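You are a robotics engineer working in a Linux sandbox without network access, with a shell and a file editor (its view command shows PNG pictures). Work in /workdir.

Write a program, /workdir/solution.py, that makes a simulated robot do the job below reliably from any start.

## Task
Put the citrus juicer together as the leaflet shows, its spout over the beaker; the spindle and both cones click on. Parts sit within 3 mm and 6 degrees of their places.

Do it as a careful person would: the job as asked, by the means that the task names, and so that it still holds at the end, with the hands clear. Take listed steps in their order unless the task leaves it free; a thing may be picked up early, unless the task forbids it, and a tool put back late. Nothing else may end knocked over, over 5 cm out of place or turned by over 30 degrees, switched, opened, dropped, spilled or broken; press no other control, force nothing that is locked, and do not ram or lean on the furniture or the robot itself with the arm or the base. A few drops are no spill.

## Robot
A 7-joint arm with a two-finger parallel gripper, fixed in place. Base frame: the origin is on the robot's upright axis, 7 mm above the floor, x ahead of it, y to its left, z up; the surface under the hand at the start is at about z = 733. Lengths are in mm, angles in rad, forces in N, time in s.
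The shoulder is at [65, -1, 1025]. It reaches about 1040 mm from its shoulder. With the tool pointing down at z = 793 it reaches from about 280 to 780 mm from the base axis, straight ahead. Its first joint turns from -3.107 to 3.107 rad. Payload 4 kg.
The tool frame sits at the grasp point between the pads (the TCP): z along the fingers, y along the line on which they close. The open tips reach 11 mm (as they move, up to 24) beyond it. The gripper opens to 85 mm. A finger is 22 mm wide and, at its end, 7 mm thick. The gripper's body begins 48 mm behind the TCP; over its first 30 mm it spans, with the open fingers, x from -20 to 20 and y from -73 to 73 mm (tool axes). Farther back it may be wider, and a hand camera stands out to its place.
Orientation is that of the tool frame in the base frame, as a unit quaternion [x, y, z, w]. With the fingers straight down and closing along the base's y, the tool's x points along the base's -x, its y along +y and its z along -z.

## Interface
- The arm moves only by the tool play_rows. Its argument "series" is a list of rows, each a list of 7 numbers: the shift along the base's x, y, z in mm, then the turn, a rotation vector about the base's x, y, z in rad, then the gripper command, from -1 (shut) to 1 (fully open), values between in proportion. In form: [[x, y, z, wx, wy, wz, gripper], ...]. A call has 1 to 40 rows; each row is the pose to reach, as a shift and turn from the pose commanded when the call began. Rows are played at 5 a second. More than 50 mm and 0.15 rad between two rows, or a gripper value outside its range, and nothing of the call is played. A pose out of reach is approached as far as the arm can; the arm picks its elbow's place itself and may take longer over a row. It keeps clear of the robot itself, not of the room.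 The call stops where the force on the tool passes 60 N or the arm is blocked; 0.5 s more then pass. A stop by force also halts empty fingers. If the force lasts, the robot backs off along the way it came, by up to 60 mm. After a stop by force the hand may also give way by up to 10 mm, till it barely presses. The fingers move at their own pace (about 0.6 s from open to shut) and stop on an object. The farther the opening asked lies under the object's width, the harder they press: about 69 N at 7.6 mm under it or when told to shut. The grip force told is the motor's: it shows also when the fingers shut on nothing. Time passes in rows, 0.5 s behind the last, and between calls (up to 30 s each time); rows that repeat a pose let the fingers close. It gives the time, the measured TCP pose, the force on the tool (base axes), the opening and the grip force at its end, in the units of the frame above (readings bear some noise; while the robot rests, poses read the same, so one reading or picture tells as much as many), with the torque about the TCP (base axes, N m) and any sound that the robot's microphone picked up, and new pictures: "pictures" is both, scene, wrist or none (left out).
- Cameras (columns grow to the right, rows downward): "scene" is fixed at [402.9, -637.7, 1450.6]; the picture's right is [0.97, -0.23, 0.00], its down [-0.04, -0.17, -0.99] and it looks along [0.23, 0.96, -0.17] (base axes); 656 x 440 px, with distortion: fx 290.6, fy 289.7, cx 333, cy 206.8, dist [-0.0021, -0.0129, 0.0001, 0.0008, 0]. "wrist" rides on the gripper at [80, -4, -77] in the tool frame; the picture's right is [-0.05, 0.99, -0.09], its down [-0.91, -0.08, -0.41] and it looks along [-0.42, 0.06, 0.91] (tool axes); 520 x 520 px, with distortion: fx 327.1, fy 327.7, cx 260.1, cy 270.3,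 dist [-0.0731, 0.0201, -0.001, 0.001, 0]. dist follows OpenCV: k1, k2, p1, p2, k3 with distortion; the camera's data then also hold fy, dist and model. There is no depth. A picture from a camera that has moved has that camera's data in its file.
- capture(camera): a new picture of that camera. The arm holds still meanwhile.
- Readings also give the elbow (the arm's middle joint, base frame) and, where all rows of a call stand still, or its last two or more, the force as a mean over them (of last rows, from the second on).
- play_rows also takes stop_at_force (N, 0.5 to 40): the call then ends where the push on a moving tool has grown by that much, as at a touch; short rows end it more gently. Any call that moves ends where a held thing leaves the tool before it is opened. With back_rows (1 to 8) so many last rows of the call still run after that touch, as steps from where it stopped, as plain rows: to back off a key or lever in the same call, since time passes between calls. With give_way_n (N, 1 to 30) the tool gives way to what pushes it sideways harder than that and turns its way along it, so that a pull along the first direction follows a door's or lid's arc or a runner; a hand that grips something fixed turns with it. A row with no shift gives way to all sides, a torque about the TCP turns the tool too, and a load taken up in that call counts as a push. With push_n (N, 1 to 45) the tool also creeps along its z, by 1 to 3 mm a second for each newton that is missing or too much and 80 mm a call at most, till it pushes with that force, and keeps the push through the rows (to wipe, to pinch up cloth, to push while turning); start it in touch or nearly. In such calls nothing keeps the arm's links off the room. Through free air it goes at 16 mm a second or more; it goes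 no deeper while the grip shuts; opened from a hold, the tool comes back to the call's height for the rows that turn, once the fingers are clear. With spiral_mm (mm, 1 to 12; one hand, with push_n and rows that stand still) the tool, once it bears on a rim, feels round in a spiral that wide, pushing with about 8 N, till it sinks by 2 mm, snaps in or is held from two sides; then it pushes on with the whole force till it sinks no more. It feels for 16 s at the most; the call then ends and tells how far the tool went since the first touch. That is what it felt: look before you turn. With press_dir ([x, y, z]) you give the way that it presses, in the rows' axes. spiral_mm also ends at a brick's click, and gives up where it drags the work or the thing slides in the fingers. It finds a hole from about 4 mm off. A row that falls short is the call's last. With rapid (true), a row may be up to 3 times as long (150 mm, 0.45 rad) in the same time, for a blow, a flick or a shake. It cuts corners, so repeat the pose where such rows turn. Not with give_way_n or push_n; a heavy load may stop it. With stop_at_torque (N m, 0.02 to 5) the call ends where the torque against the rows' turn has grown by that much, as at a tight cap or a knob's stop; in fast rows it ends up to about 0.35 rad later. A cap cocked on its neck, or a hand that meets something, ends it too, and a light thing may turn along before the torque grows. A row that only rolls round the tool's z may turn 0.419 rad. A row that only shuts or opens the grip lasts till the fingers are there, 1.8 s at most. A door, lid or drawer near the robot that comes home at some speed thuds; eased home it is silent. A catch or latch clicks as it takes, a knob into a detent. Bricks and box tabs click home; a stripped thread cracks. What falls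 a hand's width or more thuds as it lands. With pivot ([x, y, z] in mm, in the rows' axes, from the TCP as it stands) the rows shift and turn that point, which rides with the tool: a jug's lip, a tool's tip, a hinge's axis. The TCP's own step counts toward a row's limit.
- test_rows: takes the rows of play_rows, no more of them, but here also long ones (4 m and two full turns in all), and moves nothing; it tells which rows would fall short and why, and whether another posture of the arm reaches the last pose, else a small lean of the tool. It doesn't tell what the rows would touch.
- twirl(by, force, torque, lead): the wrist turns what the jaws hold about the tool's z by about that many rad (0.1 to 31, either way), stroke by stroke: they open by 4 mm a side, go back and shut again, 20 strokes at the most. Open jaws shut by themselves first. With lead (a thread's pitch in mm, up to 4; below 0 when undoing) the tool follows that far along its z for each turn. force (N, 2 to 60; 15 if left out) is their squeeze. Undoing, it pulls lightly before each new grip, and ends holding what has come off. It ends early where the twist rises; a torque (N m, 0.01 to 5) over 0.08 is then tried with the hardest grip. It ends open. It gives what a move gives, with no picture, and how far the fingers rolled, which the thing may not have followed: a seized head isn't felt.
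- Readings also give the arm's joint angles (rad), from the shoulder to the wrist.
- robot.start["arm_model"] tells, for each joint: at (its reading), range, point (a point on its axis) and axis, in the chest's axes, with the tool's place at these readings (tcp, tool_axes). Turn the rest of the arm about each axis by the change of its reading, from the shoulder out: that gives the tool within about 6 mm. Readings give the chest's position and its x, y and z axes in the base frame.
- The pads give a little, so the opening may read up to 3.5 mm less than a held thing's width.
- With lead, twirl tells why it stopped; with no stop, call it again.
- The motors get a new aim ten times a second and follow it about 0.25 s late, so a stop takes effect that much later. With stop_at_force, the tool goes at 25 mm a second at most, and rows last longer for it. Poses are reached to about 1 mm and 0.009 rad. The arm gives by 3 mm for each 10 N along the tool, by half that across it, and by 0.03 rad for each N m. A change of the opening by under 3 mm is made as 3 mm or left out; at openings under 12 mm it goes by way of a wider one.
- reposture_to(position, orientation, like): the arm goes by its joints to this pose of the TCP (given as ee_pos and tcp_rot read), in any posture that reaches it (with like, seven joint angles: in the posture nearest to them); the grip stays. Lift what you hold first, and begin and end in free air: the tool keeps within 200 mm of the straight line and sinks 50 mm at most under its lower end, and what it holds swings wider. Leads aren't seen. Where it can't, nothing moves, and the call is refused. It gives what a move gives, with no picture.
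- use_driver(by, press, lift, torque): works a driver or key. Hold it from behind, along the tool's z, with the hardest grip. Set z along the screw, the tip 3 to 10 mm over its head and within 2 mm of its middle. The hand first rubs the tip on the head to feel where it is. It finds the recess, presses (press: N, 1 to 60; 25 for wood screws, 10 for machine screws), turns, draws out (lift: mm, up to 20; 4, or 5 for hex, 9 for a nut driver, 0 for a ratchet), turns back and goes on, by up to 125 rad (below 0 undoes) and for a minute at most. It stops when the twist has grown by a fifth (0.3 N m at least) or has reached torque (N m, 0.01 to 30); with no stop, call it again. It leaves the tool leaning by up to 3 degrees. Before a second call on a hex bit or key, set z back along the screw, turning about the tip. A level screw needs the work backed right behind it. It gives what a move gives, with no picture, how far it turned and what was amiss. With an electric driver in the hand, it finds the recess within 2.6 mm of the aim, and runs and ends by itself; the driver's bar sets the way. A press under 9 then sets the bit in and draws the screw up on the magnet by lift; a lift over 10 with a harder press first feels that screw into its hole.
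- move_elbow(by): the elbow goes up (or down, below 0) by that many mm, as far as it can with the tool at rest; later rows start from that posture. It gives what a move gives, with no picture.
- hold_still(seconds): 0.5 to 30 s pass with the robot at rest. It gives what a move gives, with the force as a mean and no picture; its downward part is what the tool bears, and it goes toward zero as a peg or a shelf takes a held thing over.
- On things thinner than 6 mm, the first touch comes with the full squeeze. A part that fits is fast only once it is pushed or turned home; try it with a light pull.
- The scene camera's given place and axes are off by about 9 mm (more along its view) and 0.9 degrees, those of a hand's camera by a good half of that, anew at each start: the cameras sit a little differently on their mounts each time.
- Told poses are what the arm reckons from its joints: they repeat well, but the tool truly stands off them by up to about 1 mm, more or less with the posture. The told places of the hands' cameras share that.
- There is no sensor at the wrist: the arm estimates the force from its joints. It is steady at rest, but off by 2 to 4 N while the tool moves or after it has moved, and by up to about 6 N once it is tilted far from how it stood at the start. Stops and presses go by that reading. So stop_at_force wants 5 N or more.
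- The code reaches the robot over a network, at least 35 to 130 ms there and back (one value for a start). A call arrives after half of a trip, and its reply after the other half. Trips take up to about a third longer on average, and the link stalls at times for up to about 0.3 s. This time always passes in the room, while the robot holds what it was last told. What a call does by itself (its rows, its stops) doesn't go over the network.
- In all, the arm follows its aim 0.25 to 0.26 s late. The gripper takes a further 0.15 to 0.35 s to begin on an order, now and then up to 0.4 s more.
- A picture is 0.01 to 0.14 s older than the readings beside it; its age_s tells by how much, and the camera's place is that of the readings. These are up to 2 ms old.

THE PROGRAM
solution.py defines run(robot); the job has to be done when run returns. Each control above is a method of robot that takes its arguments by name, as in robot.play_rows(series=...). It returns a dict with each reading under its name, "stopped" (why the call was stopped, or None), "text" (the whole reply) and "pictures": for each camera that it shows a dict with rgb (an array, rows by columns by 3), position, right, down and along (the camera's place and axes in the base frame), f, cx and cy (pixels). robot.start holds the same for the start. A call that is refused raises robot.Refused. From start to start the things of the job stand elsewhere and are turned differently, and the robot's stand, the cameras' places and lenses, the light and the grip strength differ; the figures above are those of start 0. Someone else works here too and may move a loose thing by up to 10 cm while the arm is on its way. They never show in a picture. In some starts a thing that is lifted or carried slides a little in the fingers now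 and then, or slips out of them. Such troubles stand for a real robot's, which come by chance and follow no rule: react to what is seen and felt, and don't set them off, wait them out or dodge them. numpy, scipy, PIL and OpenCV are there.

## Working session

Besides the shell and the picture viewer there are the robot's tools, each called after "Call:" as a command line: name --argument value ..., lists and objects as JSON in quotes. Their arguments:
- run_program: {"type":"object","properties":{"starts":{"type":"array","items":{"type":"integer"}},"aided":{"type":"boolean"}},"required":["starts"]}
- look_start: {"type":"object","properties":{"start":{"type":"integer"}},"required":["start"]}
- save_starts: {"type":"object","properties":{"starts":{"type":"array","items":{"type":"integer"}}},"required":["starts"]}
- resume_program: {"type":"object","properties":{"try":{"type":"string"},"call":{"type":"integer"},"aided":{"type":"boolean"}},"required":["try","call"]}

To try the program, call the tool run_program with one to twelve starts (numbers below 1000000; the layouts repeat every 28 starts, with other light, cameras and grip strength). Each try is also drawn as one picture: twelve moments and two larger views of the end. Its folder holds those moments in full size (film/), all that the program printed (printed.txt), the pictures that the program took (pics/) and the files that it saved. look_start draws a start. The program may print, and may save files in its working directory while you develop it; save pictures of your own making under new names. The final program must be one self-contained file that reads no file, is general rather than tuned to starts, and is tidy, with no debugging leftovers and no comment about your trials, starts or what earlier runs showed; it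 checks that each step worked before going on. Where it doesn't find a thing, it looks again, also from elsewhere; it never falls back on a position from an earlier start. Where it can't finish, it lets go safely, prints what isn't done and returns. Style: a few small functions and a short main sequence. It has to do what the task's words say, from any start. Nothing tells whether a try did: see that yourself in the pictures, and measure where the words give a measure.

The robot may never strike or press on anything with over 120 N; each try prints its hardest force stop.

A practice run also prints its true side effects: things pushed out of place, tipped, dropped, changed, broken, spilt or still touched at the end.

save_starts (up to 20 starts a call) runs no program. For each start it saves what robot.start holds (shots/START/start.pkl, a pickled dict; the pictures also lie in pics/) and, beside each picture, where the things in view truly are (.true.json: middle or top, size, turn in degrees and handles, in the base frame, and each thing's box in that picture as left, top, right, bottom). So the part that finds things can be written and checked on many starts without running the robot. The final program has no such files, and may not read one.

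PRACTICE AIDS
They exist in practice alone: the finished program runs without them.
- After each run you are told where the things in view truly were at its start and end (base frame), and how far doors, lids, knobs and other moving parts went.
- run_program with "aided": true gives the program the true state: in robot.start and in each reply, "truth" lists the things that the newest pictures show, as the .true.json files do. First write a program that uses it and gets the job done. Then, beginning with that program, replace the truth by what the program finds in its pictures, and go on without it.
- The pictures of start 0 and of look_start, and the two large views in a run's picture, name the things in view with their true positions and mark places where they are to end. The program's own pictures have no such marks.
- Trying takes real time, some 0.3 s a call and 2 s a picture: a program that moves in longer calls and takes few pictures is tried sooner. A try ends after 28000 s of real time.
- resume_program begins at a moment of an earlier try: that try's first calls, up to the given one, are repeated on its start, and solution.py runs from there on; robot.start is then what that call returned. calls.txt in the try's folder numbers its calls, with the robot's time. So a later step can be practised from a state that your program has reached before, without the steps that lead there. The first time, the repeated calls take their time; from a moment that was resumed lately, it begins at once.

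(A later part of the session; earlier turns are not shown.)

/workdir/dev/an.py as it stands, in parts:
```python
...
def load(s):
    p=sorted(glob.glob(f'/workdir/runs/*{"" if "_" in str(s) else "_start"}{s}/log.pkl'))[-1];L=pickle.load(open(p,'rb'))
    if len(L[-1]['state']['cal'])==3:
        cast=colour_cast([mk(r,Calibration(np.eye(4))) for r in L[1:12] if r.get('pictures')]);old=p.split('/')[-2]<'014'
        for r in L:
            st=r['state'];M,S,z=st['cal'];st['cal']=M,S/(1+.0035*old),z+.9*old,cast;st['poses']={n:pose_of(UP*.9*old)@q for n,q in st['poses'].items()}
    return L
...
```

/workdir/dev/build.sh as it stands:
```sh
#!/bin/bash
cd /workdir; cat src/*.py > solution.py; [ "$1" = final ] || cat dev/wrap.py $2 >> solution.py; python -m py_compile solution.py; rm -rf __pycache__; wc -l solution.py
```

```bash
cd /workdir && cat src/g_job.py; cat dev/wrap.py; cat dev/topple_tail.py
```

```text
# ---------------------------------------------------------------- choosing a grip

UNFIT = 100     # cost of a pose that the arm can't take


def cheapest(options):
    return min(options, key=lambda option: option[0])


def opening_for(scene, part):
    return part.width * scene.scale + 14


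def awkwardness(tool):
    """The cost of a tool pose for the arm."""
    span, bend, (distance, _, _, twist, *_) = wrist_span(tool), wrist_bend(tool), to_polar(tool)
    unfit = span > FULL_SPAN or abs(twist) > FULL_TWIST or bend > FULL_BEND or bearing(wrist(tool)) > FULL_BEARING
    return (UNFIT * unfit + 0.3 * abs(twist) + 10 * max(0, 0.4 - bend)
            + (max(0, span - 690) ** 2 + max(0, 300 - span) ** 2 + max(0, 270 - distance) ** 2) / 200)


def clearance(points, obstacles):
    aside = np.linalg.norm(points[:, None, :2] - obstacles[:, :2], axis=2) - obstacles[:, 2]
    return np.maximum(aside, points[:, 2:] - obstacles[:, 3]).min()


def crowding(scene, tool, hand, obstacles, position):
    """The cost of coming near the obstacles, the table, or the leaflet, which leans back from beyond the parts."""
    points = apply(tool, hand)
    gap = min(clearance(points, obstacles), points[hand[:, 2] < -48, 2].min() - scene.table)
    beyond = distance_out(points) - max(distance_out(position) + 45, 600) - 0.5 * (points[:, 2] - scene.table)
    return (max(0, 20 - gap) ** 2 + max(0, beyond.max()) ** 2) / 40 + 10 * max(0, 4 - gap)


def hover_pose(scene, part, tool, in_hand):
    """Above and behind a tool pose, from where the camera sees the juicer's top past the held part."""
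    ahead, eye, seat = np.cross(UP, tool[:3, 1]), (tool @ scene.arm.camera)[:3, 3], scene.seat(part)[:3, 3]
    rise = max(scene.top_of(scene.fitted) + 25 - seat[2], 0)
    sight = apply(tool @ in_hand, part.shape.hull * scene.scale) - eye
    slant = (sight @ ahead / -sight[:, 2]).max()
    shadow = (eye - seat) @ ahead + slant * (eye[2] + rise - scene.top_of([scene.anchor]))
    return pose_of(UP * rise - max(shadow + 40, 50) * ahead) @ tool


def best_placing(scene, part, in_hand, place):
    """The cheapest tool pose that brings a part which is held like this to a place, and its cost."""
    hand = np.vstack(hand_bodies(opening_for(scene, part)))
    obstacles = scene.obstacles(scene.others(part))
    obstacles = obstacles[np.linalg.norm(obstacles[:, :2] - place[:2, 3], axis=1) > 60]
    tool, options = scene.seat(part) @ np.linalg.inv(in_hand), []
    hover, is_seat = np.linalg.inv(tool) @ hover_pose(scene, part, tool, in_hand), apart(place, scene.seat(part)) < 1
    for spin in [0.0] if part is BOWL else all_round(36):
        tool = place @ pose_of(turn=UP * spin) @ np.linalg.inv(in_hand)
        lean = np.arctan2(tool[2, 0], -tool[2, 2])
        cost = awkwardness(pose_of(UP * (part.sink + 30)) @ tool) + crowding(scene, tool, hand, obstacles, place[:3, 3])
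        cost += max(6 * lean, -12 * lean) + 20 * tool[2, 1] ** 2 + 20 * (part is PADDLE and abs(np.sin(spin)) > 0.01)
        if is_seat:
            beyond = distance_out((tool @ hover)[:3, 3]) + part.shape.radius - distance_out(scene.poses[BASE][:3, 3])
            cost += 0.05 * awkwardness(tool @ hover) + max(0, beyond - 150) ** 2 / 100
        options.append((cost, tool))
    return cheapest(options)


def grip_on(scene, part, pose, spin, lean, side):
    """The tool pose of a grip on a part at that pose, with the fingertips clear of what it rests on."""
    height = part.grip * scene.scale + 11 * (abs(np.sin(lean)) + abs(np.cos(lean)))
    tip = fingertip(part.width * scene.scale)
    tool = pose @ pointing_down(UP * height, spin, lean) @ pose_of((0, side * part.offset * scene.scale, 11 - tip))
    hang = 11 * abs(tool[2, 0]) - tip * tool[2, 2]
    return raised_to(tool, scene.body(part, pose)[:, 2].min() + hang + 1.5)


def best_grip(scene, part, pose, place):
    """The grip that suits a part both at its pose and at the place it goes to, in the part's frame, and its cost."""
    hand = np.vstack(hand_bodies(opening_for(scene, part)))
    obstacles = scene.obstacles(scene.others(part), scene.body(part, pose).mean(0))
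    spins = [spin for spin in all_round(36) if part is not PADDLE or abs(np.sin(spin)) < 0.55]

    def cost_of(tool):
        return (max(awkwardness(tool), awkwardness(pose_of(UP * 45) @ tool)) + 1000 * tool[2, 1] ** 2
                + crowding(scene, tool, hand, obstacles, pose[:3, 3]))

    options = []
    least, most = (-2.6, 2.6) if is_lying(place) else (part.least_lean, 1.3 if is_lying(pose) else 0.8)
    for lean in np.arange(least, most + 0.05, 0.1):
        for side in (1, -1) if part.offset else (0,):
            picks = [(cost_of(tool), tool) for tool in (grip_on(scene, part, pose, spin, lean, side) for spin in spins)]
            for cost, tool in picks if part.pointer else [cheapest(picks)]:
                cost += best_placing(scene, part, np.linalg.inv(tool) @ pose, place)[0]
                options.append((cost, np.linalg.inv(pose) @ tool))
    return cheapest(options)


def best_stopover(scene, part):
    """The free place on the table by way of which a part is best brought to its seat, and the cost."""
    pose, obstacles = scene.poses[part], scene.obstacles(scene.others(part))
    spots = [scene.middle(part)] + [home[:3, 3] for other, home in scene.homes.items() if other in (DISH, BOWL, STRAINER)]
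    places = [scene.on_table(part, turned(pose, UP * angle), spot) for spot in spots for angle in all_round(6)]
    options = [(best_grip(scene, part, place, scene.seat(part))[0], place) for place in places
               if clearance(scene.body(part, place), obstacles) > 8]
    return cheapest([(np.inf, pose)] + [(cost + best_grip(scene, part, pose, place)[0], place)
                                        for cost, place in options if cost < UNFIT / 3])


# ---------------------------------------------------------------- the job

def approach(scene, tool):
    scene.arm.go(*scene.way_over(tool))
    scene.arm.go_gently(tool)


def withdraw(scene):
    scene.arm.go(*scene.way_over(scene.arm.tool))


def pick_up(scene, part, place):
    """Takes hold of a part in a way that suits the place it goes to."""
    arm, grip = scene.arm, best_grip(scene, part, scene.poses[part], place)[1]
    arm.opening = min(opening_for(scene, part), 85)
    tips = apply(scene.poses[part] @ grip, np.vstack(hand_bodies(arm.opening)[:2]))
    above = pose_of(UP * (scene.top_of([part]) + 15 - tips[:, 2].min()))
    approach(scene, above @ scene.poses[part] @ grip)
    view = scene.look(arm.tool)
    in_block = part is SPINDLE and scene.poses[part] is scene.homes.get(part)
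    pose = scene.track(part, SPINDLE_IN_BLOCK if in_block else part.shape, view) @ scene.poses[part]
    scene.poses[part] = pose
    scene.homes.setdefault(part, pose)
    arm.go(above @ pose @ grip)
    if arm.feel_down(above[2, 3], force=10, step=4) > 4:
        raise Trouble(f"the hand met something above the {part.name}")
    arm.set_fingers(part.width * scene.scale - part.squeeze)
    if not scene.fingers_fit(part):
        raise Trouble(f"the fingers missed the {part.name}")
    scene.held, scene.in_hand = part, np.linalg.inv(arm.tool) @ scene.poses.pop(part)


def line_up(scene, part):
    """Carries the part to the juicer, looks at both and holds it just over its seat; gives the pose it is to take."""
    arm, tool = scene.arm, best_placing(scene, part, scene.in_hand, scene.seat(part))[1]
    spin = np.linalg.inv(scene.seat(part)) @ tool @ scene.in_hand
    scene.track_juicer(scene.look(*scene.way_over(hover_pose(scene, part, tool, scene.in_hand))), part.guide)
    if tilt_of(tool @ scene.in_hand) > 0.15 + 0.2 * (part is RING):
        raise Trouble(f"the {part.name} hangs askew in the fingers")
    tool = pose_of(UP * (part.sink * scene.scale + 6)) @ scene.seat(part) @ spin @ np.linalg.inv(scene.in_hand)
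    arm.go(*scene.way_over(tool))
    arm.go(tool, stop_at_force=10)
    if part is RING:
        scene.track_juicer(scene.look(arm.tool), BASE)
    return scene.seat(part) @ spin


def nudges(part):
    """Small shifts of a seat; for the keyed bowl, also turns."""
    shifts = [size * level(step * np.pi / 3) for size in (0, 1, 2) for step in ((0, 3, 1, 4, 2, 5) if size else (0,))]
    turns = (0, 0.035, -0.035) if part is BOWL else (0,)
    return [pose_of(shift, UP * turn) for shift in shifts for turn in turns]


def lower_into_seat(scene, part, seat):
    """Lowers the part by touch; where it lands on a rim, tries again a little to the side."""
    arm, allowed = scene.arm, part.short * scene.scale
    for nudge in nudges(part):
        arm.go(raised_to(seat @ nudge @ np.linalg.inv(scene.in_hand), arm.tool[2, 3] + 3))
        before = np.inf
        while allowed < scene.gap() < before - 1:
            force, before = 8 if before == np.inf else 12, scene.gap()
            arm.feel_down(before + force, force, step=1.5)
        if scene.gap() > allowed or part is RING:
            scene.look(arm.tool)
        if scene.gap() <= allowed:
            return
    raise Trouble(f"the {part.name} does not go in")


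def level_ring(scene):
    """Hooks the high side of a ring that has tipped on its boss outward, then pushes it down astride the boss."""
    arm, low = scene.arm, heading_of(scene.poses[RING][:3, 2])
    top = apply(scene.seat(RING), UP * (RING.sink * scene.scale + fingertip(0)))

    def go_to(position, heading, opening):
        withdraw(scene)
        arm.set_fingers(opening)
        approach(scene, min((pointing_down(position, heading + flip) for flip in all_round(2)), key=awkwardness))

    go_to(top + 3 * UP + 26 * level(low), low, 0)
    arm.play([pose_of(-way * level(low)) @ arm.tool for way in range(1, 36)], stop_at_force=6)
    go_to(top + 20 * UP, low + np.pi / 2, 22 * scene.scale + 4)
    arm.feel_down(28, force=15)
    withdraw(scene)


def let_go(scene):
    """Opens the fingers a little and draws the hand up."""
    arm = scene.arm
    if scene.held:
        scene.release()
    arm.set_fingers(arm.width + 16)
    withdraw(scene)


def free_hand(scene):
    """Sets what the hand still holds back on the table."""
    arm = scene.arm
    for _ in range(3):
        with suppress(Trouble):
            if scene.held and scene.fingers_fit(scene.held):
                home = scene.homes[scene.held]
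                scene.look(*scene.way_over(best_placing(scene, scene.held, scene.in_hand, home)[1]))
                arm.go(pose_of(-4 * UP) @ best_placing(scene, scene.held, scene.in_hand, home)[1], stop_at_force=8)
            return let_go(scene)


def touch_with_tips(scene, point):
    arm, above = scene.arm, point + 12 * UP
    arm.set_fingers(0)
    approach(scene, within_reach(pointing_down(above, bearing(above)) @ pose_of(-UP * fingertip(0)), above))
    arm.feel_down(24, step=1.5)


def click_home(scene, part):
    """Presses on the part's top with the shut fingers, harder step by step, till it clicks."""
    arm = scene.arm
    touch_with_tips(scene, apply(scene.poses[part], UP * part.shape.height * scene.scale))
    pressed = 0
    while not arm.clicked and arm.reply["ft_force"][2] < 49 and pressed < 36:
        arm.play([pose_of(-3 * UP) @ arm.tool])
        pressed += 3
    arm.go(pose_of(UP * (pressed + 20)) @ arm.tool)
    if not arm.clicked:
        raise Trouble(f"the {part.name} does not click on")


def turn_if_needed(scene, part):
    """Turns a part on the table where no grip suits both the way it lies and its seat."""
    pose = scene.poses[part]
    if part is BOWL or is_lying(pose):
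        cost = best_grip(scene, part, pose, scene.seat(part))[0]
        if cost > UNFIT / 2:
            other_cost, place = best_stopover(scene, part)
            if other_cost < cost / 2:
                pick_up(scene, part, place)
                scene.homes[part] = place
                free_hand(scene)
                scene.locate(part)


def centre_cover(scene):
    """Shifts the cover over the cones, since its play adds to that of the strainer and the bowl."""
    for _ in range(3):
        shift = (scene.middle(ORANGE_CONE) - scene.middle(COVER)) * (1, 1, 0)
        if np.linalg.norm(shift) < 1.8:
            return
        pick_up(scene, COVER, scene.seat(COVER))
        scene.arm.go(pose_of(shift) @ scene.arm.tool)
        let_go(scene)
        scene.check_seated(COVER)


def fit(scene, part):
    arm = scene.arm
    scene.locate(part)
    if not scene.is_seated(part):
        if part is RING and apart(scene.poses[part], scene.seat(part)) < 12:
            level_ring(scene)
        else:
            turn_if_needed(scene, part)
            pick_up(scene, part, scene.seat(part))
            seat = line_up(scene, part)
            arm.clicked = False
            lower_into_seat(scene, part, seat)
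            let_go(scene)
        scene.check_seated(part)
    if part.clicks and not arm.clicked:
        click_home(scene, part)
    if part is COVER:
        centre_cover(scene)
    scene.accept(part)


def fit_patiently(scene, part):
    for attempt in range(8):
        try:
            if attempt:
                scene.locate_juicer()
            return fit(scene, part)
        except Trouble as trouble:
            print(f"Fitting the {part.name}: {trouble}")
            free_hand(scene)
    raise Trouble(f"the {part.name} could not be fitted")


def run(robot):
    scene = Scene(Arm(robot))
    try:
        scene.arm.stand_up()
        scene.survey()
        for part in LEAFLET_ORDER:
            fit_patiently(scene, part)
        scene.arm.go(pose_of(60 * UP) @ scene.arm.tool)
        print("The juicer is put together.")
    except (Trouble, robot.Refused) as trouble:
        free_hand(scene)
        print(f"Stopped: {trouble}. Not fitted: {', '.join(part.name for part in scene.loose)}.")


# ---- development wrapper
import pickle, inspect, traceback, time
NAMES={'juicer base':BASE,'drip dish':DISH,'juice beaker':BEAKER,'seal ring':RING,'drive spindle':SPINDLE,'spouted juice bowl':BOWL,'pulp strainer':STRAINER,'pulp paddle':PADDLE,'small lime cone':LIME_CONE,'large orange cone':ORANGE_CONE,'dust cover':COVER}
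_scene=[]
_init=Scene.__init__
def _i(self,*a): _init(self,*a); _scene.append(self)
Scene.__init__=_i
class Spy:
    def __init__(s,r): s.r,s.start,s.Refused,s.log=r,r.start,r.Refused,[dict(r.start,where=['start'],part='')]
    def state(s):
        if _scene:
            c=_scene[0];s.log[-1]['state']=dict(poses={p.name:q.copy() for p,q in c.poses.items()},held=c.held and c.held.name,in_hand=c.in_hand,cal=(c.calibration.mount,c.scale,c.table,c.calibration.cast),homes={p.name:q.copy() for p,q in c.homes.items()},fitted=[p.name for p in c.fitted],checked=c.__dict__.pop('checked',None),held_score=c.__dict__.pop('held_score',None),track_score=c.__dict__.pop('track_score',None))
    def __getattr__(s,name):
        def f(**kw):
            s.state();r=getattr(s.r,name)(**kw);fr=inspect.currentframe().f_back;w=[];part=''
            while fr and fr.f_code.co_name!='run':
                w.append(fr.f_code.co_name);part=getattr(fr.f_locals.get('part'),'name',part);fr=fr.f_back
            s.log.append(dict(r,where=w,part=part,kw=kw,call=name));return r
        return f
_run=run
def run(robot):
    s=Spy(robot);t=time.time()
    try: _run(s)
    except Exception: print(traceback.format_exc()[-900:])
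    s.state();pickle.dump(s.log,open('log.pkl','wb'));print('calls',len(s.log),'real',round(time.time()-t),'cpu',round(time.process_time()))

import random
TOPPLE={BEAKER:1,SPINDLE:1,LIME_CONE:1,ORANGE_CONE:1}
_line_up=line_up
def line_up(scene,part):
    if TOPPLE.get(part) and random.random()<0.6:
        TOPPLE[part]=0;arm=scene.arm;t=arm.tool;low=t[2,3]
        ob=scene.obstacles(list(scene.poses));spots=[t[:3,3]+d*level(h) for h in all_round(12) for d in ((70,) if part is SPINDLE else (1,40))]
        spot=max(spots,key=lambda s:clearance(np.array([[s[0],s[1],scene.table]]),ob)-.5*np.linalg.norm(s-scene.poses[BASE][:3,3]))
        t=pose_of(spot-t[:3,3])@t
        if part in (LIME_CONE,ORANGE_CONE):
            hand=np.vstack(hand_bodies(60));o=[pose_of(UP*65)@pointing_down(spot,h,1.45) for h in all_round(18)]
            t=min(o,key=lambda q:awkwardness(q)+crowding(scene,q,hand,ob,spot)+random.random()*3)
        else: t=pose_of(UP*12)@turned(t,.75*level(bearing(spot)-np.pi/2+random.uniform(-1.7,1.7)))
        arm.go(*scene.way_over(t),t);print('topple',part.name);scene.release();arm.set_fingers(arm.width+30);raise Trouble('dropped')
    TOPPLE[part]=0
    return _line_up(scene,part)
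```

```bash
cd /workdir && dev/build.sh dev && ls && ls runs 2>/dev/null | tail -5; df -h . | tail -1; cat dev/fin.py; cat dev/sm.py
```

```text
1265 solution.py
dev
pics
runs
shots
solution.py
src
start0
032_start189
032_start191
032_start193
032_start196
032_start197
/dev/vda        252G  9.3G   72G  12% /
"""final offsets of the parts against their places, from the last truth of aided runs"""
from an import *
for s in sys.argv[1].split(','):
    L=load(s);T={}
    for r in L: T.update({t['name']:t for t in r.get('truth') or []})
    b=T['juicer base'];S=b['size'][1]/195;B=true_pose(b,S);o=[]
    for p in LEAFLET_ORDER:
        t=T[TN[p.name]];P=true_pose(t,S);d=(np.linalg.inv(B)@P)[:3,3]-np.multiply(p.seat,S)
        o.append(f"{p.name.split()[0 if 'cone' in p.name else 1][:4]} {np.hypot(*d[:2]):.1f}/{d[2]:.1f}"+(f"/t{t['tilt']}" if t['tilt'] else ''))
    print(s,f'{S:.2f}',' '.join(o))
from an import *
import os
def summary(s,verbose):
    L=load(s);out=[];TR={}
    for r in L: TR.update({t['name']:t for t in r.get('truth') or []})
    for p in LEAFLET_ORDER:
        R=[(i,r) for i,r in enumerate(L) if r['part']==p.name]
        if not R: continue
        n=sum(r['where'][:3]==['play','go','lower_into_seat'] for i,r in R)-sum(r['where'][:4]==['play','go','look','line_up'] for i,r in R)
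        o=[]
        for i,r in R:
            st=r['state'];S=st['cal'][1]
            if st['checked']: c=st['checked'];d=(c[2]-c[3])[:3,3];o+=[f'c{c[0]:.2f}/{c[1]:.2f} xy{np.hypot(*d[:2]):.1f} z{d[2]:.1f} t{tilt_of(c[2])*p.shape.radius:.1f}']
            if r['where'][1:4]==['set_fingers','let_go','fit']: o+=[f"gap{st['poses'][p.name][2,3]-st['cal'][2]-p.seat[2]*S:.1f}"]
            if 'line_up' in r['where'] and r.get('pictures'): o+=[f"h{st['held_score'] or 0:.2f} k{st['track_score'] or 0:.2f}"]
            if 'pick_up' in r['where'] and r.get('pictures'): o+=[f"@{i} p{st['track_score'] or 0:.2f}"]
        out.append((p.name.split()[0 if 'cone' in p.name else 1][:6],n,' '.join(o)))
    if verbose:
        print('#',s);[print(*x) for x in out if re.search(verbose,x[0])]
    else: print(s,' '.join(f'{a}:{n}' for a,n,_ in out),'| thud',[(i,r['part'][-6:]) for i,r in enumerate(L) if 'thud' in r['text'] or 'left the tool' in r['text']],'q3',max(abs(r['joint angles'][2]) for r in L))
if __name__=='__main__':
    for s in eval(f'[*{sys.argv[1]}]') if 'range' in sys.argv[1] else sys.argv[1].split(','): summary(s,sys.argv[2] if len(sys.argv)>2 else '')
```

Call:
run_program --starts '[186,178,190,192,194,195,198,199]' --aided true

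```text
start 186: the program ran to its end; ended at 806 s after 205 calls; force stops 0; side effects: none; picture: runs/033_start186/film.png
truly, at the start (base frame, mm): juicer base middle [246.0, 563.0, 807.0], turned 153.0 degrees; drip dish middle [156.0, 321.0, 753.0], turned 121.0 degrees; juice beaker middle [424.0, 348.0, 780.0], turned 67.0 degrees; seal ring middle [254.0, 298.0, 749.0], turned 1.0 degrees; spouted juice bowl middle [592.0, 604.0, 775.0], turned 42.0 degrees; pulp strainer middle [-84.0, 372.0, 758.0], turned 169.0 degrees; pulp paddle middle [560.0, 340.0, 752.0], turned -86.0 degrees; dust cover middle [-10.0, 570.0, 791.0], turned -114.0 degrees; drive spindle middle [579.0, 463.0, 793.0], turned 41.0 degrees; small lime cone middle [217.0, 383.0, 767.0], turned -119.0 degrees; large orange cone middle [424.0, 441.0, 774.0], turned -133.0 degrees
truly, at the end (base frame, mm): juicer base middle [246.0, 563.0, 807.0], turned 153.0 degrees; drip dish middle [276.0, 621.0, 760.0], turned 105.0 degrees; juice beaker middle [275.0, 621.0, 792.0], turned 99.0 degrees; spouted juice bowl middle [236.0, 541.0, 881.0], turned 152.0 degrees; pulp strainer middle [-84.0, 372.0, 758.0], turned 169.0 degrees; pulp paddle middle [560.0, 340.0, 752.0], turned -86.0 degrees; dust cover middle [-10.0, 570.0, 791.0], turned -114.0 degrees; drive spindle middle [227.0, 527.0, 895.0], turned 76.0 degrees; small lime cone middle [217.0, 383.0, 767.0], turned -119.0 degrees; large orange cone middle [424.0, 441.0, 774.0], turned -133.0 degrees; pizza box inner wall middle [-243.0, 394.0, 745.0], turned to 0.0 degrees (shut 90.0, open 0.0); pizza box left front ear middle [-291.0, 281.0, 745.0], turned to -0.0 degrees (shut 90.0, open 0.0);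 pizza box wall top middle [-270.0, 393.0, 745.0], turned to -0.0 degrees (shut 90.0, open 0.0); pizza box front wall middle [-298.0, 392.0, 745.0], turned to -0.0 degrees (shut 90.0, open 0.0); pizza box right front ear middle [-301.0, 502.0, 745.0], turned to -0.0 degrees (shut 90.0, open 0.0); pizza box left side middle [-408.0, 276.0, 745.0], turned to 0.0 degrees (shut 90.0, open 0.0)
truly, parts that move: pizza box inner wall turns from 90 (shut) to 0 (open) degrees: 0 at the start, 0 to 0 on the way, 0 at the end; pizza box wall top turns from 90 (shut) to 0 (open) degrees: -0 at the start, -0 to -0 on the way, -0 at the end; pizza box left front ear turns from 90 (shut) to 0 (open) degrees: -0 at the start, -0 to -0 on the way, -0 at the end; pizza box front wall turns from 90 (shut) to 0 (open) degrees: -0 at the start, -0 to -0 on the way, -0 at the end; pizza box right front ear turns from 90 (shut) to 0 (open) degrees: -0 at the start, -0 to -0 on the way, -0 at the end; pizza box left side turns from 90 (shut) to 0 (open) degrees: 0 at the start, 0 to 0 on the way, 0 at the end
Fitting the seal ring: a pose is out of reach
Fitting the pulp strainer: a pose is out of reach
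Fitting the pulp strainer: a pose is out of reach
Fitting the pulp strainer: a pose is out of reach
Fitting the pulp strainer: a pose is out of reach
Fitting the pulp strainer: a pose is out of reach
Fitting the pulp strainer: a pose is out of reach
Fitting the pulp strainer: a pose is out of reach
Fitting the pulp strainer: a pose is out of reach
Stopped: the pulp strainer could not be fitted. Not fitted: pulp strainer, pulp paddle, lime cone, orange cone, dust cover.
calls 206 real 1650 cpu 369

start 178: the program ran to its end; ended at 1034 s after 295 calls; force stops 0; side effects: none; picture: runs/033_start178/film.png
truly, at the start (base frame, mm): juicer base middle [499.0, -258.0, 788.0], turned -80.0 degrees; drip dish middle [527.0, -129.0, 738.0], turned 143.0 degrees; juice beaker middle [535.0, -396.0, 763.0], turned -18.0 degrees; seal ring middle [318.0, -188.0, 735.0], turned -123.0 degrees; spouted juice bowl middle [730.0, -550.0, 759.0], turned 62.0 degrees; pulp strainer middle [313.0, -5.0, 743.0], turned -69.0 degrees; pulp paddle middle [493.0, -539.0, 737.0], turned -149.0 degrees; dust cover middle [491.0, -11.0, 773.0], turned 59.0 degrees; drive spindle middle [431.0, -421.0, 775.0], turned 27.0 degrees; small lime cone middle [293.0, -585.0, 751.0], turned -74.0 degrees; large orange cone middle [327.0, -450.0, 758.0], turned -87.0 degrees; juicer leaflet middle [745.0, -163.0, 863.0], turned -90.0 degrees; spindle block middle [431.0, -421.0, 744.0], turned -92.0 degrees
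truly, at the end (base frame, mm): juicer base middle [499.0, -258.0, 788.0], turned -80.0 degrees; drip dish middle [438.0, -270.0, 745.0], turned -104.0 degrees; juice beaker middle [438.0, -270.0, 774.0], turned 29.0 degrees; spouted juice bowl middle [522.0, -254.0, 858.0], turned -80.0 degrees; pulp strainer middle [535.0, -252.0, 878.0], turned 133.0 degrees; pulp paddle middle [536.0, -252.0, 878.0], turned -80.0 degrees; dust cover middle [535.0, -252.0, 927.0], turned 30.0 degrees; large orange cone middle [536.0, -251.0, 914.0], turned -57.0 degrees; spindle block middle [431.0, -421.0, 744.0], turned -92.0 degrees; juicer leaflet middle [763.0, -143.0, 863.0], turned -85.0 degrees
truly, parts that move: pizza box right side turns from 90 (shut) to 0 (open) degrees: 0 at the start, 0 to 0 on the way, 0 at the end; pizza box back wall turns from 90 (shut) to 0 (open) degrees: -0 at the start, -0 to -0 on the way, -0 at the end; pizza box left back ear turns from 90 (shut) to 0 (open) degrees: 0 at the start, 0 to 0 on the way, 0 at the end; pizza box lid turns from 90 (shut) to 0 (open) degrees: 0 at the start, 0 to 0 on the way, 0 at the end; pizza box left lid wing turns from 90 (shut) to 0 (open) degrees: 0 at the start, 0 to 0 on the way, 0 at the end; pizza box inner wall turns from 90 (shut) to 0 (open) degrees: 0 at the start, 0 to 0 on the way, 0 at the end; pizza box wall top turns from 90 (shut) to 0 (open) degrees: -0 at the start, -0 to -0 on the way, -0 at the end; pizza box right front ear turns from 90 (shut) to 0 (open) degrees: -0 at the start, -0 to -0 on the way, -0 at the end
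Fitting the juice beaker: stopped in row 7: the held thing left the tool; the commanded pose is now the measured one
The juicer is put together.
calls 296 real 2011 cpu 454

start 190: the program ran to its end; ended at 677 s after 191 calls; force stops 0; side effects: none; picture: runs/033_start190/film.png
truly, at the start (base frame, mm): juicer base middle [615.0, 318.0, 802.0], turned -92.0 degrees; drip dish middle [447.0, 211.0, 754.0], turned -80.0 degrees; juice beaker middle [444.0, 371.0, 778.0], turned 117.0 degrees; seal ring middle [740.0, 137.0, 751.0], turned -147.0 degrees; spouted juice bowl middle [739.0, -7.0, 774.0], turned 34.0 degrees; pulp strainer middle [525.0, 590.0, 759.0], turned 25.0 degrees; pulp paddle middle [479.0, 104.0, 753.0], turned 135.0 degrees; dust cover middle [732.0, 520.0, 787.0], turned 29.0 degrees; drive spindle middle [580.0, 55.0, 789.0], turned -132.0 degrees; small lime cone middle [779.0, 288.0, 767.0], turned -31.0 degrees; large orange cone middle [594.0, 186.0, 773.0], turned -1.0 degrees
truly, at the end (base frame, mm): juicer base middle [615.0, 318.0, 802.0], turned -92.0 degrees; drip dish middle [558.0, 321.0, 761.0], turned 139.0 degrees; juice beaker middle [560.0, 320.0, 788.0], turned 85.0 degrees; spouted juice bowl middle [637.0, 319.0, 871.0], turned -95.0 degrees; pulp strainer middle [525.0, 590.0, 759.0], turned 25.0 degrees; pulp paddle middle [479.0, 104.0, 753.0], turned 135.0 degrees; dust cover middle [732.0, 520.0, 787.0], turned 29.0 degrees; drive spindle middle [651.0, 317.0, 879.0], turned -111.0 degrees; small lime cone middle [779.0, 288.0, 767.0], turned -31.0 degrees; large orange cone middle [594.0, 186.0, 773.0], turned -1.0 degrees; spindle block middle [580.0, 56.0, 760.0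], turned -93.0 degrees; juicer leaflet middle [959.0, 308.0, 879.0], turned -92.0 degrees
Fitting the drip dish: the drip dish is not where it was
Fitting the juice bowl: the juice bowl is not in its seat
Fitting the juice bowl: the juicer is nowhere to be seen
Fitting the juice bowl: the juicer is nowhere to be seen
Fitting the juice bowl: the juicer is nowhere to be seen
Fitting the juice bowl: the juicer is nowhere to be seen
Fitting the juice bowl: the juicer is nowhere to be seen
Fitting the juice bowl: the juicer is nowhere to be seen
Fitting the juice bowl: the juicer is nowhere to be seen
Stopped: the juice bowl could not be fitted. Not fitted: juice bowl, pulp strainer, pulp paddle, lime cone, orange cone, dust cover.
calls 192 real 1489 cpu 329

start 192: the program ran to its end; ended at 1247 s after 422 calls; force stops 0; side effects: none; picture: runs/033_start192/film.png
truly, at the start (base frame, mm): juicer base middle [433.0, 493.0, 789.0], turned -34.0 degrees; drip dish middle [657.0, 473.0, 741.0], turned -115.0 degrees; juice beaker middle [431.0, 260.0, 765.0], turned 3.0 degrees; seal ring middle [272.0, 426.0, 738.0], turned 90.0 degrees; spouted juice bowl middle [687.0, 246.0, 761.0], turned -56.0 degrees; pulp strainer middle [271.0, 667.0, 746.0], turned 162.0 degrees; pulp paddle middle [519.0, 105.0, 740.0], turned -14.0 degrees; dust cover middle [422.0, 749.0, 775.0], turned 125.0 degrees; drive spindle middle [545.0, 284.0, 777.0], turned -14.0 degrees; small lime cone middle [328.0, 306.0, 754.0], turned -53.0 degrees; large orange cone middle [630.0, 383.0, 760.0], turned -36.0 degrees
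truly, at the end (base frame, mm): juicer base middle [435.0, 494.0, 789.0], turned -34.0 degrees; drip dish middle [403.0, 445.0, 748.0], turned -89.0 degrees; juice beaker middle [403.0, 446.0, 776.0], turned 20.0 degrees; spouted juice bowl middle [447.0, 512.0, 856.0], turned -32.0 degrees; pulp strainer middle [456.0, 524.0, 875.0], turned 140.0 degrees; pulp paddle middle [455.0, 524.0, 875.0], turned -34.0 degrees; dust cover middle [456.0, 524.0, 923.0], turned 122.0 degrees; large orange cone middle [455.0, 524.0, 910.0], turned -19.0 degrees; spindle block middle [545.0, 284.0, 747.0], turned -84.0 degrees; juicer leaflet middle [765.0, 577.0, 866.0], turned -61.0 degrees
truly, parts that move: pizza box left front ear turns from 90 (shut) to 0 (open) degrees: -0 at the start, -0 to -0 on the way, -0 at the end; pizza box inner wall turns from 90 (shut) to 0 (open) degrees: 0 at the start, 0 to 0 on the way, 0 at the end; pizza box wall top turns from 90 (shut) to 0 (open) degrees: -0 at the start, -0 to -0 on the way, -0 at the end; pizza box front wall turns from 90 (shut) to 0 (open) degrees: -0 at the start, -0 to -0 on the way, -0 at the end; pizza box right front ear turns from 90 (shut) to 0 (open) degrees: -0 at the start, -0 to -0 on the way, -0 at the end
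Fitting the juice bowl: the juice bowl does not go in
Fitting the pulp strainer: the pulp strainer is not where it was
The juicer is put together.
calls 423 real 2340 cpu 468

start 194: the program ran to its end; ended at 1042 s after 305 calls; force stops 0; side effects: none; picture: runs/033_start194/film.png
truly, at the start (base frame, mm): juicer base middle [662.0, 20.0, 806.0], turned -143.0 degrees; drip dish middle [834.0, 82.0, 757.0], turned 164.0 degrees; juice beaker middle [718.0, -190.0, 781.0], turned 42.0 degrees; seal ring middle [645.0, -180.0, 754.0], turned 143.0 degrees; spouted juice bowl middle [622.0, -341.0, 777.0], turned -39.0 degrees; pulp strainer middle [664.0, 313.0, 761.0], turned -141.0 degrees; pulp paddle middle [533.0, 125.0, 756.0], turned -178.0 degrees; dust cover middle [869.0, 205.0, 791.0], turned 27.0 degrees; drive spindle middle [446.0, -81.0, 793.0], turned 108.0 degrees; small lime cone middle [421.0, -180.0, 769.0], turned -132.0 degrees; large orange cone middle [571.0, -122.0, 776.0], turned -69.0 degrees; spindle block middle [446.0, -81.0, 762.0], turned -118.0 degrees
truly, at the end (base frame, mm): juicer base middle [662.0, 20.0, 806.0], turned -143.0 degrees; drip dish middle [628.0, 67.0, 763.0], turned 112.0 degrees; juice beaker middle [628.0, 67.0, 792.0], turned 19.0 degrees; spouted juice bowl middle [676.0, 3.0, 873.0], turned -144.0 degrees; pulp strainer middle [684.0, -10.0, 893.0], turned -166.0 degrees; pulp paddle middle [684.0, -9.0, 893.0], turned -132.0 degrees; dust cover middle [684.0, -10.0, 941.0], turned 13.0 degrees; large orange cone middle [684.0, -10.0, 928.0], turned -64.0 degrees; juicer leaflet middle [948.0, -138.0, 881.0], turned -115.0 degrees; spindle block middle [446.0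, -81.0, 762.0], turned -118.0 degrees
truly, parts that move: pizza box inner wall turns from 90 (shut) to 0 (open) degrees: 0 at the start, 0 to 0 on the way, 0 at the end; pizza box wall top turns from 90 (shut) to 0 (open) degrees: -0 at the start, -0 to -0 on the way, -0 at the end; pizza box right front ear turns from 90 (shut) to 0 (open) degrees: -0 at the start, -0 to -0 on the way, -0 at the end; pizza box left front ear turns from 90 (shut) to 0 (open) degrees: -0 at the start, -0 to -0 on the way, -0 at the end; pizza box front wall turns from 90 (shut) to 0 (open) degrees: -0 at the start, -0 to -0 on the way, -0 at the end
Fitting the pulp strainer: stopped in row 7: the held thing left the tool; the commanded pose is now the measured one
The juicer is put together.
calls 306 real 2041 cpu 455

start 195: the program ran to its end; ended at 883 s after 247 calls; force stops 0; side effects: none; picture: runs/033_start195/film.png
truly, at the start (base frame, mm): juicer base middle [533.0, 392.0, 792.0], turned -167.0 degrees; drip dish middle [335.0, 452.0, 740.0], turned -101.0 degrees; juice beaker middle [605.0, 259.0, 766.0], turned 68.0 degrees; seal ring middle [352.0, 321.0, 737.0], turned -67.0 degrees; spouted juice bowl middle [747.0, 86.0, 762.0], turned 99.0 degrees; pulp strainer middle [276.0, 574.0, 745.0], turned -82.0 degrees; pulp paddle middle [573.0, 152.0, 739.0], turned -6.0 degrees; dust cover middle [417.0, 689.0, 776.0], turned -92.0 degrees; drive spindle middle [419.0, 241.0, 778.0], turned -168.0 degrees; small lime cone middle [390.0, 104.0, 753.0], turned -178.0 degrees; large orange cone middle [455.0, -16.0, 761.0], turned -134.0 degrees
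truly, at the end (base frame, mm): juicer base middle [533.0, 392.0, 792.0], turned -167.0 degrees; drip dish middle [520.0, 453.0, 747.0], turned 92.0 degrees; juice beaker middle [520.0, 454.0, 777.0], turned -169.0 degrees; spouted juice bowl middle [538.0, 368.0, 863.0], turned -166.0 degrees; pulp strainer middle [541.0, 354.0, 884.0], turned -110.0 degrees; pulp paddle middle [541.0, 354.0, 884.0], turned 12.0 degrees; dust cover middle [542.0, 354.0, 935.0], turned -120.0 degrees; large orange cone middle [542.0, 354.0, 921.0], turned -102.0 degrees; spindle block middle [419.0, 241.0, 746.0], turned -36.0 degrees; juicer leaflet middle [765.0, 473.0, 864.0], turned -76.0 degrees
truly, parts that move: pizza box inner wall turns from 90 (shut) to 0 (open) degrees: 0 at the start, 0 to 0 on the way, 0 at the end; pizza box wall top turns from 90 (shut) to 0 (open) degrees: -0 at the start, -0 to -0 on the way, -0 at the end; pizza box front wall turns from 90 (shut) to 0 (open) degrees: -0 at the start, -0 to -0 on the way, -0 at the end; pizza box right front ear turns from 90 (shut) to 0 (open) degrees: -0 at the start, -0 to -0 on the way, -0 at the end; pizza box left front ear turns from 90 (shut) to 0 (open) degrees: -0 at the start, -0 to -0 on the way, -0 at the end
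The juicer is put together.
calls 248 real 1762 cpu 354

start 198: the program ran to its end; ended at 907 s after 239 calls; force stops 0; side effects: none; picture: runs/033_start198/film.png
truly, at the start (base frame, mm): juicer base middle [399.0, 398.0, 796.0], turned -24.0 degrees; drip dish middle [487.0, 100.0, 749.0], turned 100.0 degrees; juice beaker middle [613.0, 119.0, 772.0], turned 33.0 degrees; seal ring middle [544.0, 439.0, 746.0], turned -98.0 degrees; spouted juice bowl middle [715.0, 231.0, 769.0], turned 59.0 degrees; pulp strainer middle [162.0, 394.0, 754.0], turned 59.0 degrees; pulp paddle middle [537.0, 56.0, 748.0], turned 28.0 degrees; dust cover middle [264.0, 553.0, 782.0], turned 142.0 degrees; drive spindle middle [565.0, 294.0, 784.0], turned 92.0 degrees; small lime cone middle [304.0, 222.0, 761.0], turned -71.0 degrees; large orange cone middle [443.0, 240.0, 768.0], turned -102.0 degrees; feeding flower middle [685.0, -66.0, 757.0], turned -178.0 degrees; feeding flower middle [732.0, -65.0, 757.0], turned -178.0 degrees; spindle block middle [565.0, 294.0, 755.0], turned -28.0 degrees; flower block middle [756.0, -64.0, 747.0], turned 2.0 degrees; feeding flower middle [780.0, -63.0, 757.0], turned -178.0 degrees
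truly, at the end (base frame, mm): juicer base middle [398.0, 398.0, 796.0], turned -24.0 degrees; drip dish middle [375.0, 346.0, 756.0], turned -169.0 degrees; juice beaker middle [375.0, 346.0, 783.0], turned 79.0 degrees; spouted juice bowl middle [406.0, 418.0, 861.0], turned -25.0 degrees; pulp strainer middle [412.0, 431.0, 879.0], turned 35.0 degrees; pulp paddle middle [413.0, 431.0, 879.0], turned 156.0 degrees; dust cover middle [412.0, 431.0, 925.0], turned 118.0 degrees; large orange cone middle [413.0, 431.0, 913.0], turned -86.0 degrees; spindle block middle [565.0, 294.0, 755.0], turned -28.0 degrees; juicer leaflet middle [648.0, 589.0, 874.0], turned -39.0 degrees
truly, parts that move: pizza box inner wall turns from 90 (shut) to 0 (open) degrees: 0 at the start, 0 to 0 on the way, 0 at the end; pizza box wall top turns from 90 (shut) to 0 (open) degrees: -0 at the start, -0 to -0 on the way, -0 at the end; pizza box front wall turns from 90 (shut) to 0 (open) degrees: -0 at the start, -0 to -0 on the way, -0 at the end; pizza box right front ear turns from 90 (shut) to 0 (open) degrees: -0 at the start, -0 to -0 on the way, -0 at the end; pizza box left front ear turns from 90 (shut) to 0 (open) degrees: -0 at the start, -0 to -0 on the way, -0 at the end
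Fitting the drip dish: the drip dish is not where it was
The juicer is put together.
calls 240 real 1773 cpu 382

start 199: the program ran to its end; ended at 841 s after 239 calls; force stops 0; side effects: none; picture: runs/033_start199/film.png
truly, at the start (base frame, mm): juicer base middle [491.0, 324.0, 804.0], turned -38.0 degrees; drip dish middle [555.0, 495.0, 750.0], turned 138.0 degrees; juice beaker middle [497.0, 68.0, 777.0], turned -109.0 degrees; seal ring middle [230.0, 342.0, 747.0], turned 135.0 degrees; spouted juice bowl middle [750.0, 251.0, 773.0], turned -72.0 degrees; pulp strainer middle [176.0, 483.0, 756.0], turned -105.0 degrees; pulp paddle middle [609.0, 23.0, 749.0], turned 54.0 degrees; dust cover middle [411.0, 532.0, 788.0], turned -49.0 degrees; drive spindle middle [634.0, 315.0, 790.0], turned 12.0 degrees; small lime cone middle [638.0, 137.0, 764.0], turned -38.0 degrees; large orange cone middle [698.0, 101.0, 772.0], turned 97.0 degrees; pizza box inner wall middle [58.0, 643.0, 743.0], turned to 0.0 degrees (shut 90.0, open 0.0)
truly, at the end (base frame, mm): juicer base middle [491.0, 324.0, 804.0], turned -38.0 degrees; drip dish middle [451.0, 272.0, 758.0], turned -130.0 degrees; juice beaker middle [451.0, 272.0, 789.0], turned -76.0 degrees; spouted juice bowl middle [506.0, 343.0, 879.0], turned -37.0 degrees; pulp strainer middle [516.0, 356.0, 900.0], turned -144.0 degrees; pulp paddle middle [516.0, 356.0, 900.0], turned 143.0 degrees; dust cover middle [516.0, 356.0, 953.0], turned -67.0 degrees; large orange cone middle [516.0, 356.0, 939.0], turned 130.0 degrees; spindle block middle [634.0, 315.0, 757.0], turned -50.0 degrees; juicer leaflet middle [731.0, 547.0, 874.0], turned -43.0 degrees
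truly, parts that move: pizza box inner wall turns from 90 (shut) to 0 (open) degrees: 0 at the start, 0 to 0 on the way, 0 at the end; pizza box wall top turns from 90 (shut) to 0 (open) degrees: -0 at the start, -0 to -0 on the way, -0 at the end; pizza box front wall turns from 90 (shut) to 0 (open) degrees: -0 at the start, -0 to -0 on the way, -0 at the end; pizza box left front ear turns from 90 (shut) to 0 (open) degrees: -0 at the start, -0 to -0 on the way, -0 at the end; pizza box right front ear turns from 90 (shut) to 0 (open) degrees: -0 at the start, -0 to -0 on the way, -0 at the end
The juicer is put together.
calls 240 real 1722 cpu 360
```

```bash
cd /workdir/dev && cat an.py tl.py && python fin.py 178,192,194,195,198,199 && python sm.py 186,178,190,192,194,195,198,199 && python sm.py 190,192 bowl; python audit.py '033*'
```

```text
from cal import *
import re
BY={p.name:p for p in NAMES.values()};TN={p.name:n for n,p in NAMES.items()}
STD=('time_s','ee_pos','tcp_rot','ft_force','ft_torque','gripper_width','gripper_force','joint angles','elbow','chest position','chest axes',"joints allow a turn about the tool's z of",'mean force')
def load(s):
    p=sorted(glob.glob(f'/workdir/runs/*{"" if "_" in str(s) else "_start"}{s}/log.pkl'))[-1];L=pickle.load(open(p,'rb'))
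    if len(L[-1]['state']['cal'])==3:
        cast=colour_cast([mk(r,Calibration(np.eye(4))) for r in L[1:12] if r.get('pictures')]);old=p.split('/')[-2]<'014'
        for r in L:
            st=r['state'];M,S,z=st['cal'];st['cal']=M,S/(1+.0035*old),z+.9*old,cast;st['poses']={n:pose_of(UP*.9*old)@q for n,q in st['poses'].items()}
    return L
HH={'dust cover':86,'drive spindle':82,'seal ring':10,'juicer base':116}
def err(r,name,pose,S):
    t=[t for t in r.get('truth',[]) if t['name']==TN[name]]
    if not t: return None
    t=t[0];p=BY[name];c=apply(pose,S*np.array([37.5 if p is BASE else 15 if p is BOWL else 0,0,HH.get(name,p.shape.height)/2]))
    y=tool_of(r)[:3,1];e=c-t['centre'];x=np.cross(UP,y)
    return np.array([e@x,e@y,e[2],np.degrees(tilt_of(pose)),t['tilt'],np.degrees(wrap(heading_of(pose[:,0])-np.radians(t['yaw']-90))) if p in(BASE,BOWL) else 0])
def f(a,d=1): return '-' if a is None else '['+' '.join(f'{v:.{d}f}' for v in a)+']'
def show(s,pat):
    L=load(s)
    for i,r in enumerate(L):
        w=[x for x in r['where'] if x not in('play','go','fit','fit_patiently','<listcomp>','<genexpr>')];tag=f"{i} {r['part'][-8:]} {'/'.join(w[::-1])}"
        if not re.search(pat,tag): continue
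        st=r.get('state');o=[tag,f(r['ee_pos']),f(r['ft_force'],0),f"w{r['gripper_width']}/{r['gripper_force']:.0f}"]
        if r.get('pictures') and st and i:
            S=st['cal'][1]
            if st['held']: o+=['held',f(err(r,st['held'],tool_of(r)@st['in_hand'],S)),f"{st['held_score'] or 0:.2f}",'guide',f(err(r,BY[st['held']].guide.name,st['poses'][BY[st['held']].guide.name],S))]
            elif st['checked']: c=st['checked'];o+=[f'chk {c[0]:.2f}/{c[1]:.2f}',f((c[2]-c[3])[:3,3]),f(err(r,r['part'],c[2],S))]
            elif r['part'] in st['poses']: o+=['err',f(err(r,r['part'],st['poses'][r['part']],S))]
        o+=[re.sub('the force on the tool changed.*','touch',l)[:200] for l in r['text'].split('\n') if l.split(':')[0] not in STD and i]
        print(*o)
def pics(s,pat,sz=320):
    out=[]
    for i,r in enumerate(load(s)):
        w=[x for x in r['where'] if x not in('play','go','fit','fit_patiently','look')];tag=f"{i} {r['part'][-8:]} {'/'.join(w[::-1])}"
        if not r.get('pictures') or not re.search(pat,tag): continue
        st=r['state'];v=mk(r,Calibration(*st['cal']));p=BY.get(r['part']);P=tool_of(r)@st['in_hand'] if st['held'] else st['checked'][2] if st['checked'] else st['poses'].get(r['part'])
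        im=draw(v,[p.shape,p.pointer],P,sz,2,40) if P is not None and sz>0 else cv2.resize(v.lens['rgb'],(abs(sz),abs(sz)),interpolation=cv2.INTER_AREA)
        out.append(cv2.putText(im,f'{s} '+tag,(3,14),0,.45,(255,255,0),1))
    return out
if __name__=='__main__':
    if len(sys.argv)>3: sheet([im for s in sys.argv[1].split(',') for im in pics(s,sys.argv[2],int(sys.argv[4]))],int(sys.argv[3]))
    else:
        for s in sys.argv[1].split(','): print('#',s);show(s,sys.argv[2])
from an import *
L=load(sys.argv[1])
for i,r in list(enumerate(L))[int(sys.argv[2]):int(sys.argv[3])]:
    print(i,r['where'][1:2],f(r['ee_pos']),f(r['ft_force'],0),r['gripper_width'],r['gripper_force'],[(t['centre'],t['yaw'],t['tilt']) for t in r['truth'] if re.search(sys.argv[4],t['name'])] if r.get('pictures') else '',(r['stopped'] or '')[8:40])
178 1.01 dish 1.8/0.5 beak 1.8/0.4 ring 0.5/0.5 spin 0.5/0.5 bowl 0.7/0.5 stra 1.2/1.3 padd 0.6/0.3 lime 0.5/0.2 oran 0.5/0.2 cove 1.2/0.2
192 0.96 dish 0.9/0.7 beak 0.7/0.9 ring 1.0/0.5 spin 0.2/0.5 bowl 0.6/0.5 stra 0.8/1.8 padd 0.2/0.0 lime 0.2/0.6 oran 0.2/0.6 cove 0.8/0.5
194 0.98 dish 1.7/0.6 beak 1.7/-0.3 ring 1.0/0.0 spin 0.7/0.0 bowl 0.7/0.0 stra 0.7/0.7 padd 0.4/-0.1 lime 0.7/-0.8 oran 0.7/0.2 cove 0.7/0.1
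195 1.04 dish 1.1/0.3 beak 1.4/0.1 ring 1.1/-0.5 spin 0.3/-0.5 bowl 1.2/-0.5 stra 0.8/0.2 padd 0.8/-0.0 lime 0.3/-0.6 oran 0.3/-0.6 cove 0.3/-0.5
198 0.94 dish 0.2/0.9 beak 0.2/1.1 ring 0.3/0.0 spin 1.1/1.0 bowl 0.7/0.0 stra 0.9/1.2 padd 1.1/0.6 lime 1.1/-0.5 oran 1.1/0.5 cove 0.9/0.4
199 1.08 dish 0.7/0.0 beak 0.7/-0.3 ring 1.4/-0.5 spin 0.2/0.5 bowl 0.2/-0.5 stra 0.2/0.8 padd 0.2/0.2 lime 0.2/-0.9 oran 0.2/0.1 cove 0.2/0.2
186 dish:0 beaker:0 ring:-2 spindl:0 bowl:0 strain:0 | thud [] q3 1.466
178 dish:0 beaker:-1 ring:-1 spindl:0 bowl:-1 strain:-1 paddle:0 lime:0 orange:0 cover:0 | thud [(46, 'beaker')] q3 0.771
190 dish:0 beaker:0 ring:-1 spindl:0 bowl:3 | thud [] q3 0.656
192 dish:0 beaker:0 ring:-1 spindl:0 bowl:38 strain:0 paddle:0 lime:2 orange:0 cover:0 | thud [] q3 0.634
194 dish:0 beaker:0 ring:7 spindl:0 bowl:0 strain:-1 paddle:0 lime:2 orange:0 cover:0 | thud [(175, 'rainer')] q3 1.52
195 dish:-1 beaker:0 ring:-1 spindl:0 bowl:0 strain:0 paddle:0 lime:1 orange:0 cover:0 | thud [] q3 1.002
198 dish:0 beaker:0 ring:-1 spindl:0 bowl:0 strain:0 paddle:0 lime:0 orange:0 cover:0 | thud [] q3 1.108
199 dish:0 beaker:0 ring:-1 spindl:0 bowl:0 strain:0 paddle:0 lime:0 orange:0 cover:0 | thud [] q3 0.709
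# 190
bowl 3 @127 p0.52 h0.53 k0.50 gap1.9 c0.58/0.57 xy1.3 z2.9 t3.9
# 192
bowl 38 @111 p0.62 h0.49 k0.36 c0.71/0.71 xy0.0 z0.0 t0.1 @277 p0.63 h0.52 k0.54 gap0.4 c0.58/0.58 xy0.3 z-0.2 t0.1
033_start178 ['0@136 e bowl line_up', '21@137 e bowl line_up']
033_start186 []
033_start190 []
033_start192 ['21@28 p dish line_up']
033_start194 []
033_start195 []
033_start198 []
033_start199 ['24@26 p dish feel_down']
```

```bash
cd /workdir/dev && cat > t_e.py <<'E'
from an import *
L=load(186)
np.set_printoptions(precision=2,suppress=True,linewidth=200)
k=0
for i,r in enumerate(L):
    if 'out of reach' in r['text']:
        print(i,r['where'],np.array(r['ee_pos']),np.array(r['joint angles']),r['elbow'])
        print('   prev',np.array(L[i-1]['ee_pos']),np.array(L[i-1]['joint angles']))
        if k<3: print([l for l in r['text'].splitlines() if 'reach' in l],len(r['kw']['series']))
        k+=1
E
python t_e.py
```

```text
10 ['straighten', 'look_down', 'sweep', 'survey'] [  50.6 -589.7 1109.4] [-1.34  0.42  0.4   1.2  -0.2   1.2   0.13] [94.1, -171.9, 1408.1]
   prev [  50.6 -589.8 1109.1] [-1.2   0.45  0.65  1.21 -0.34  1.23  0.22]Traceback (most recent call last):
  File "/workdir/dev/t_e.py", line 9, in <module>
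    if k<3: print([l for l in r['text'].splitlines() if 'reach' in l],len(r['kw']['series']))
                                                                          ~~~~~~~^^^^^^^^^^
KeyError: 'series'
```

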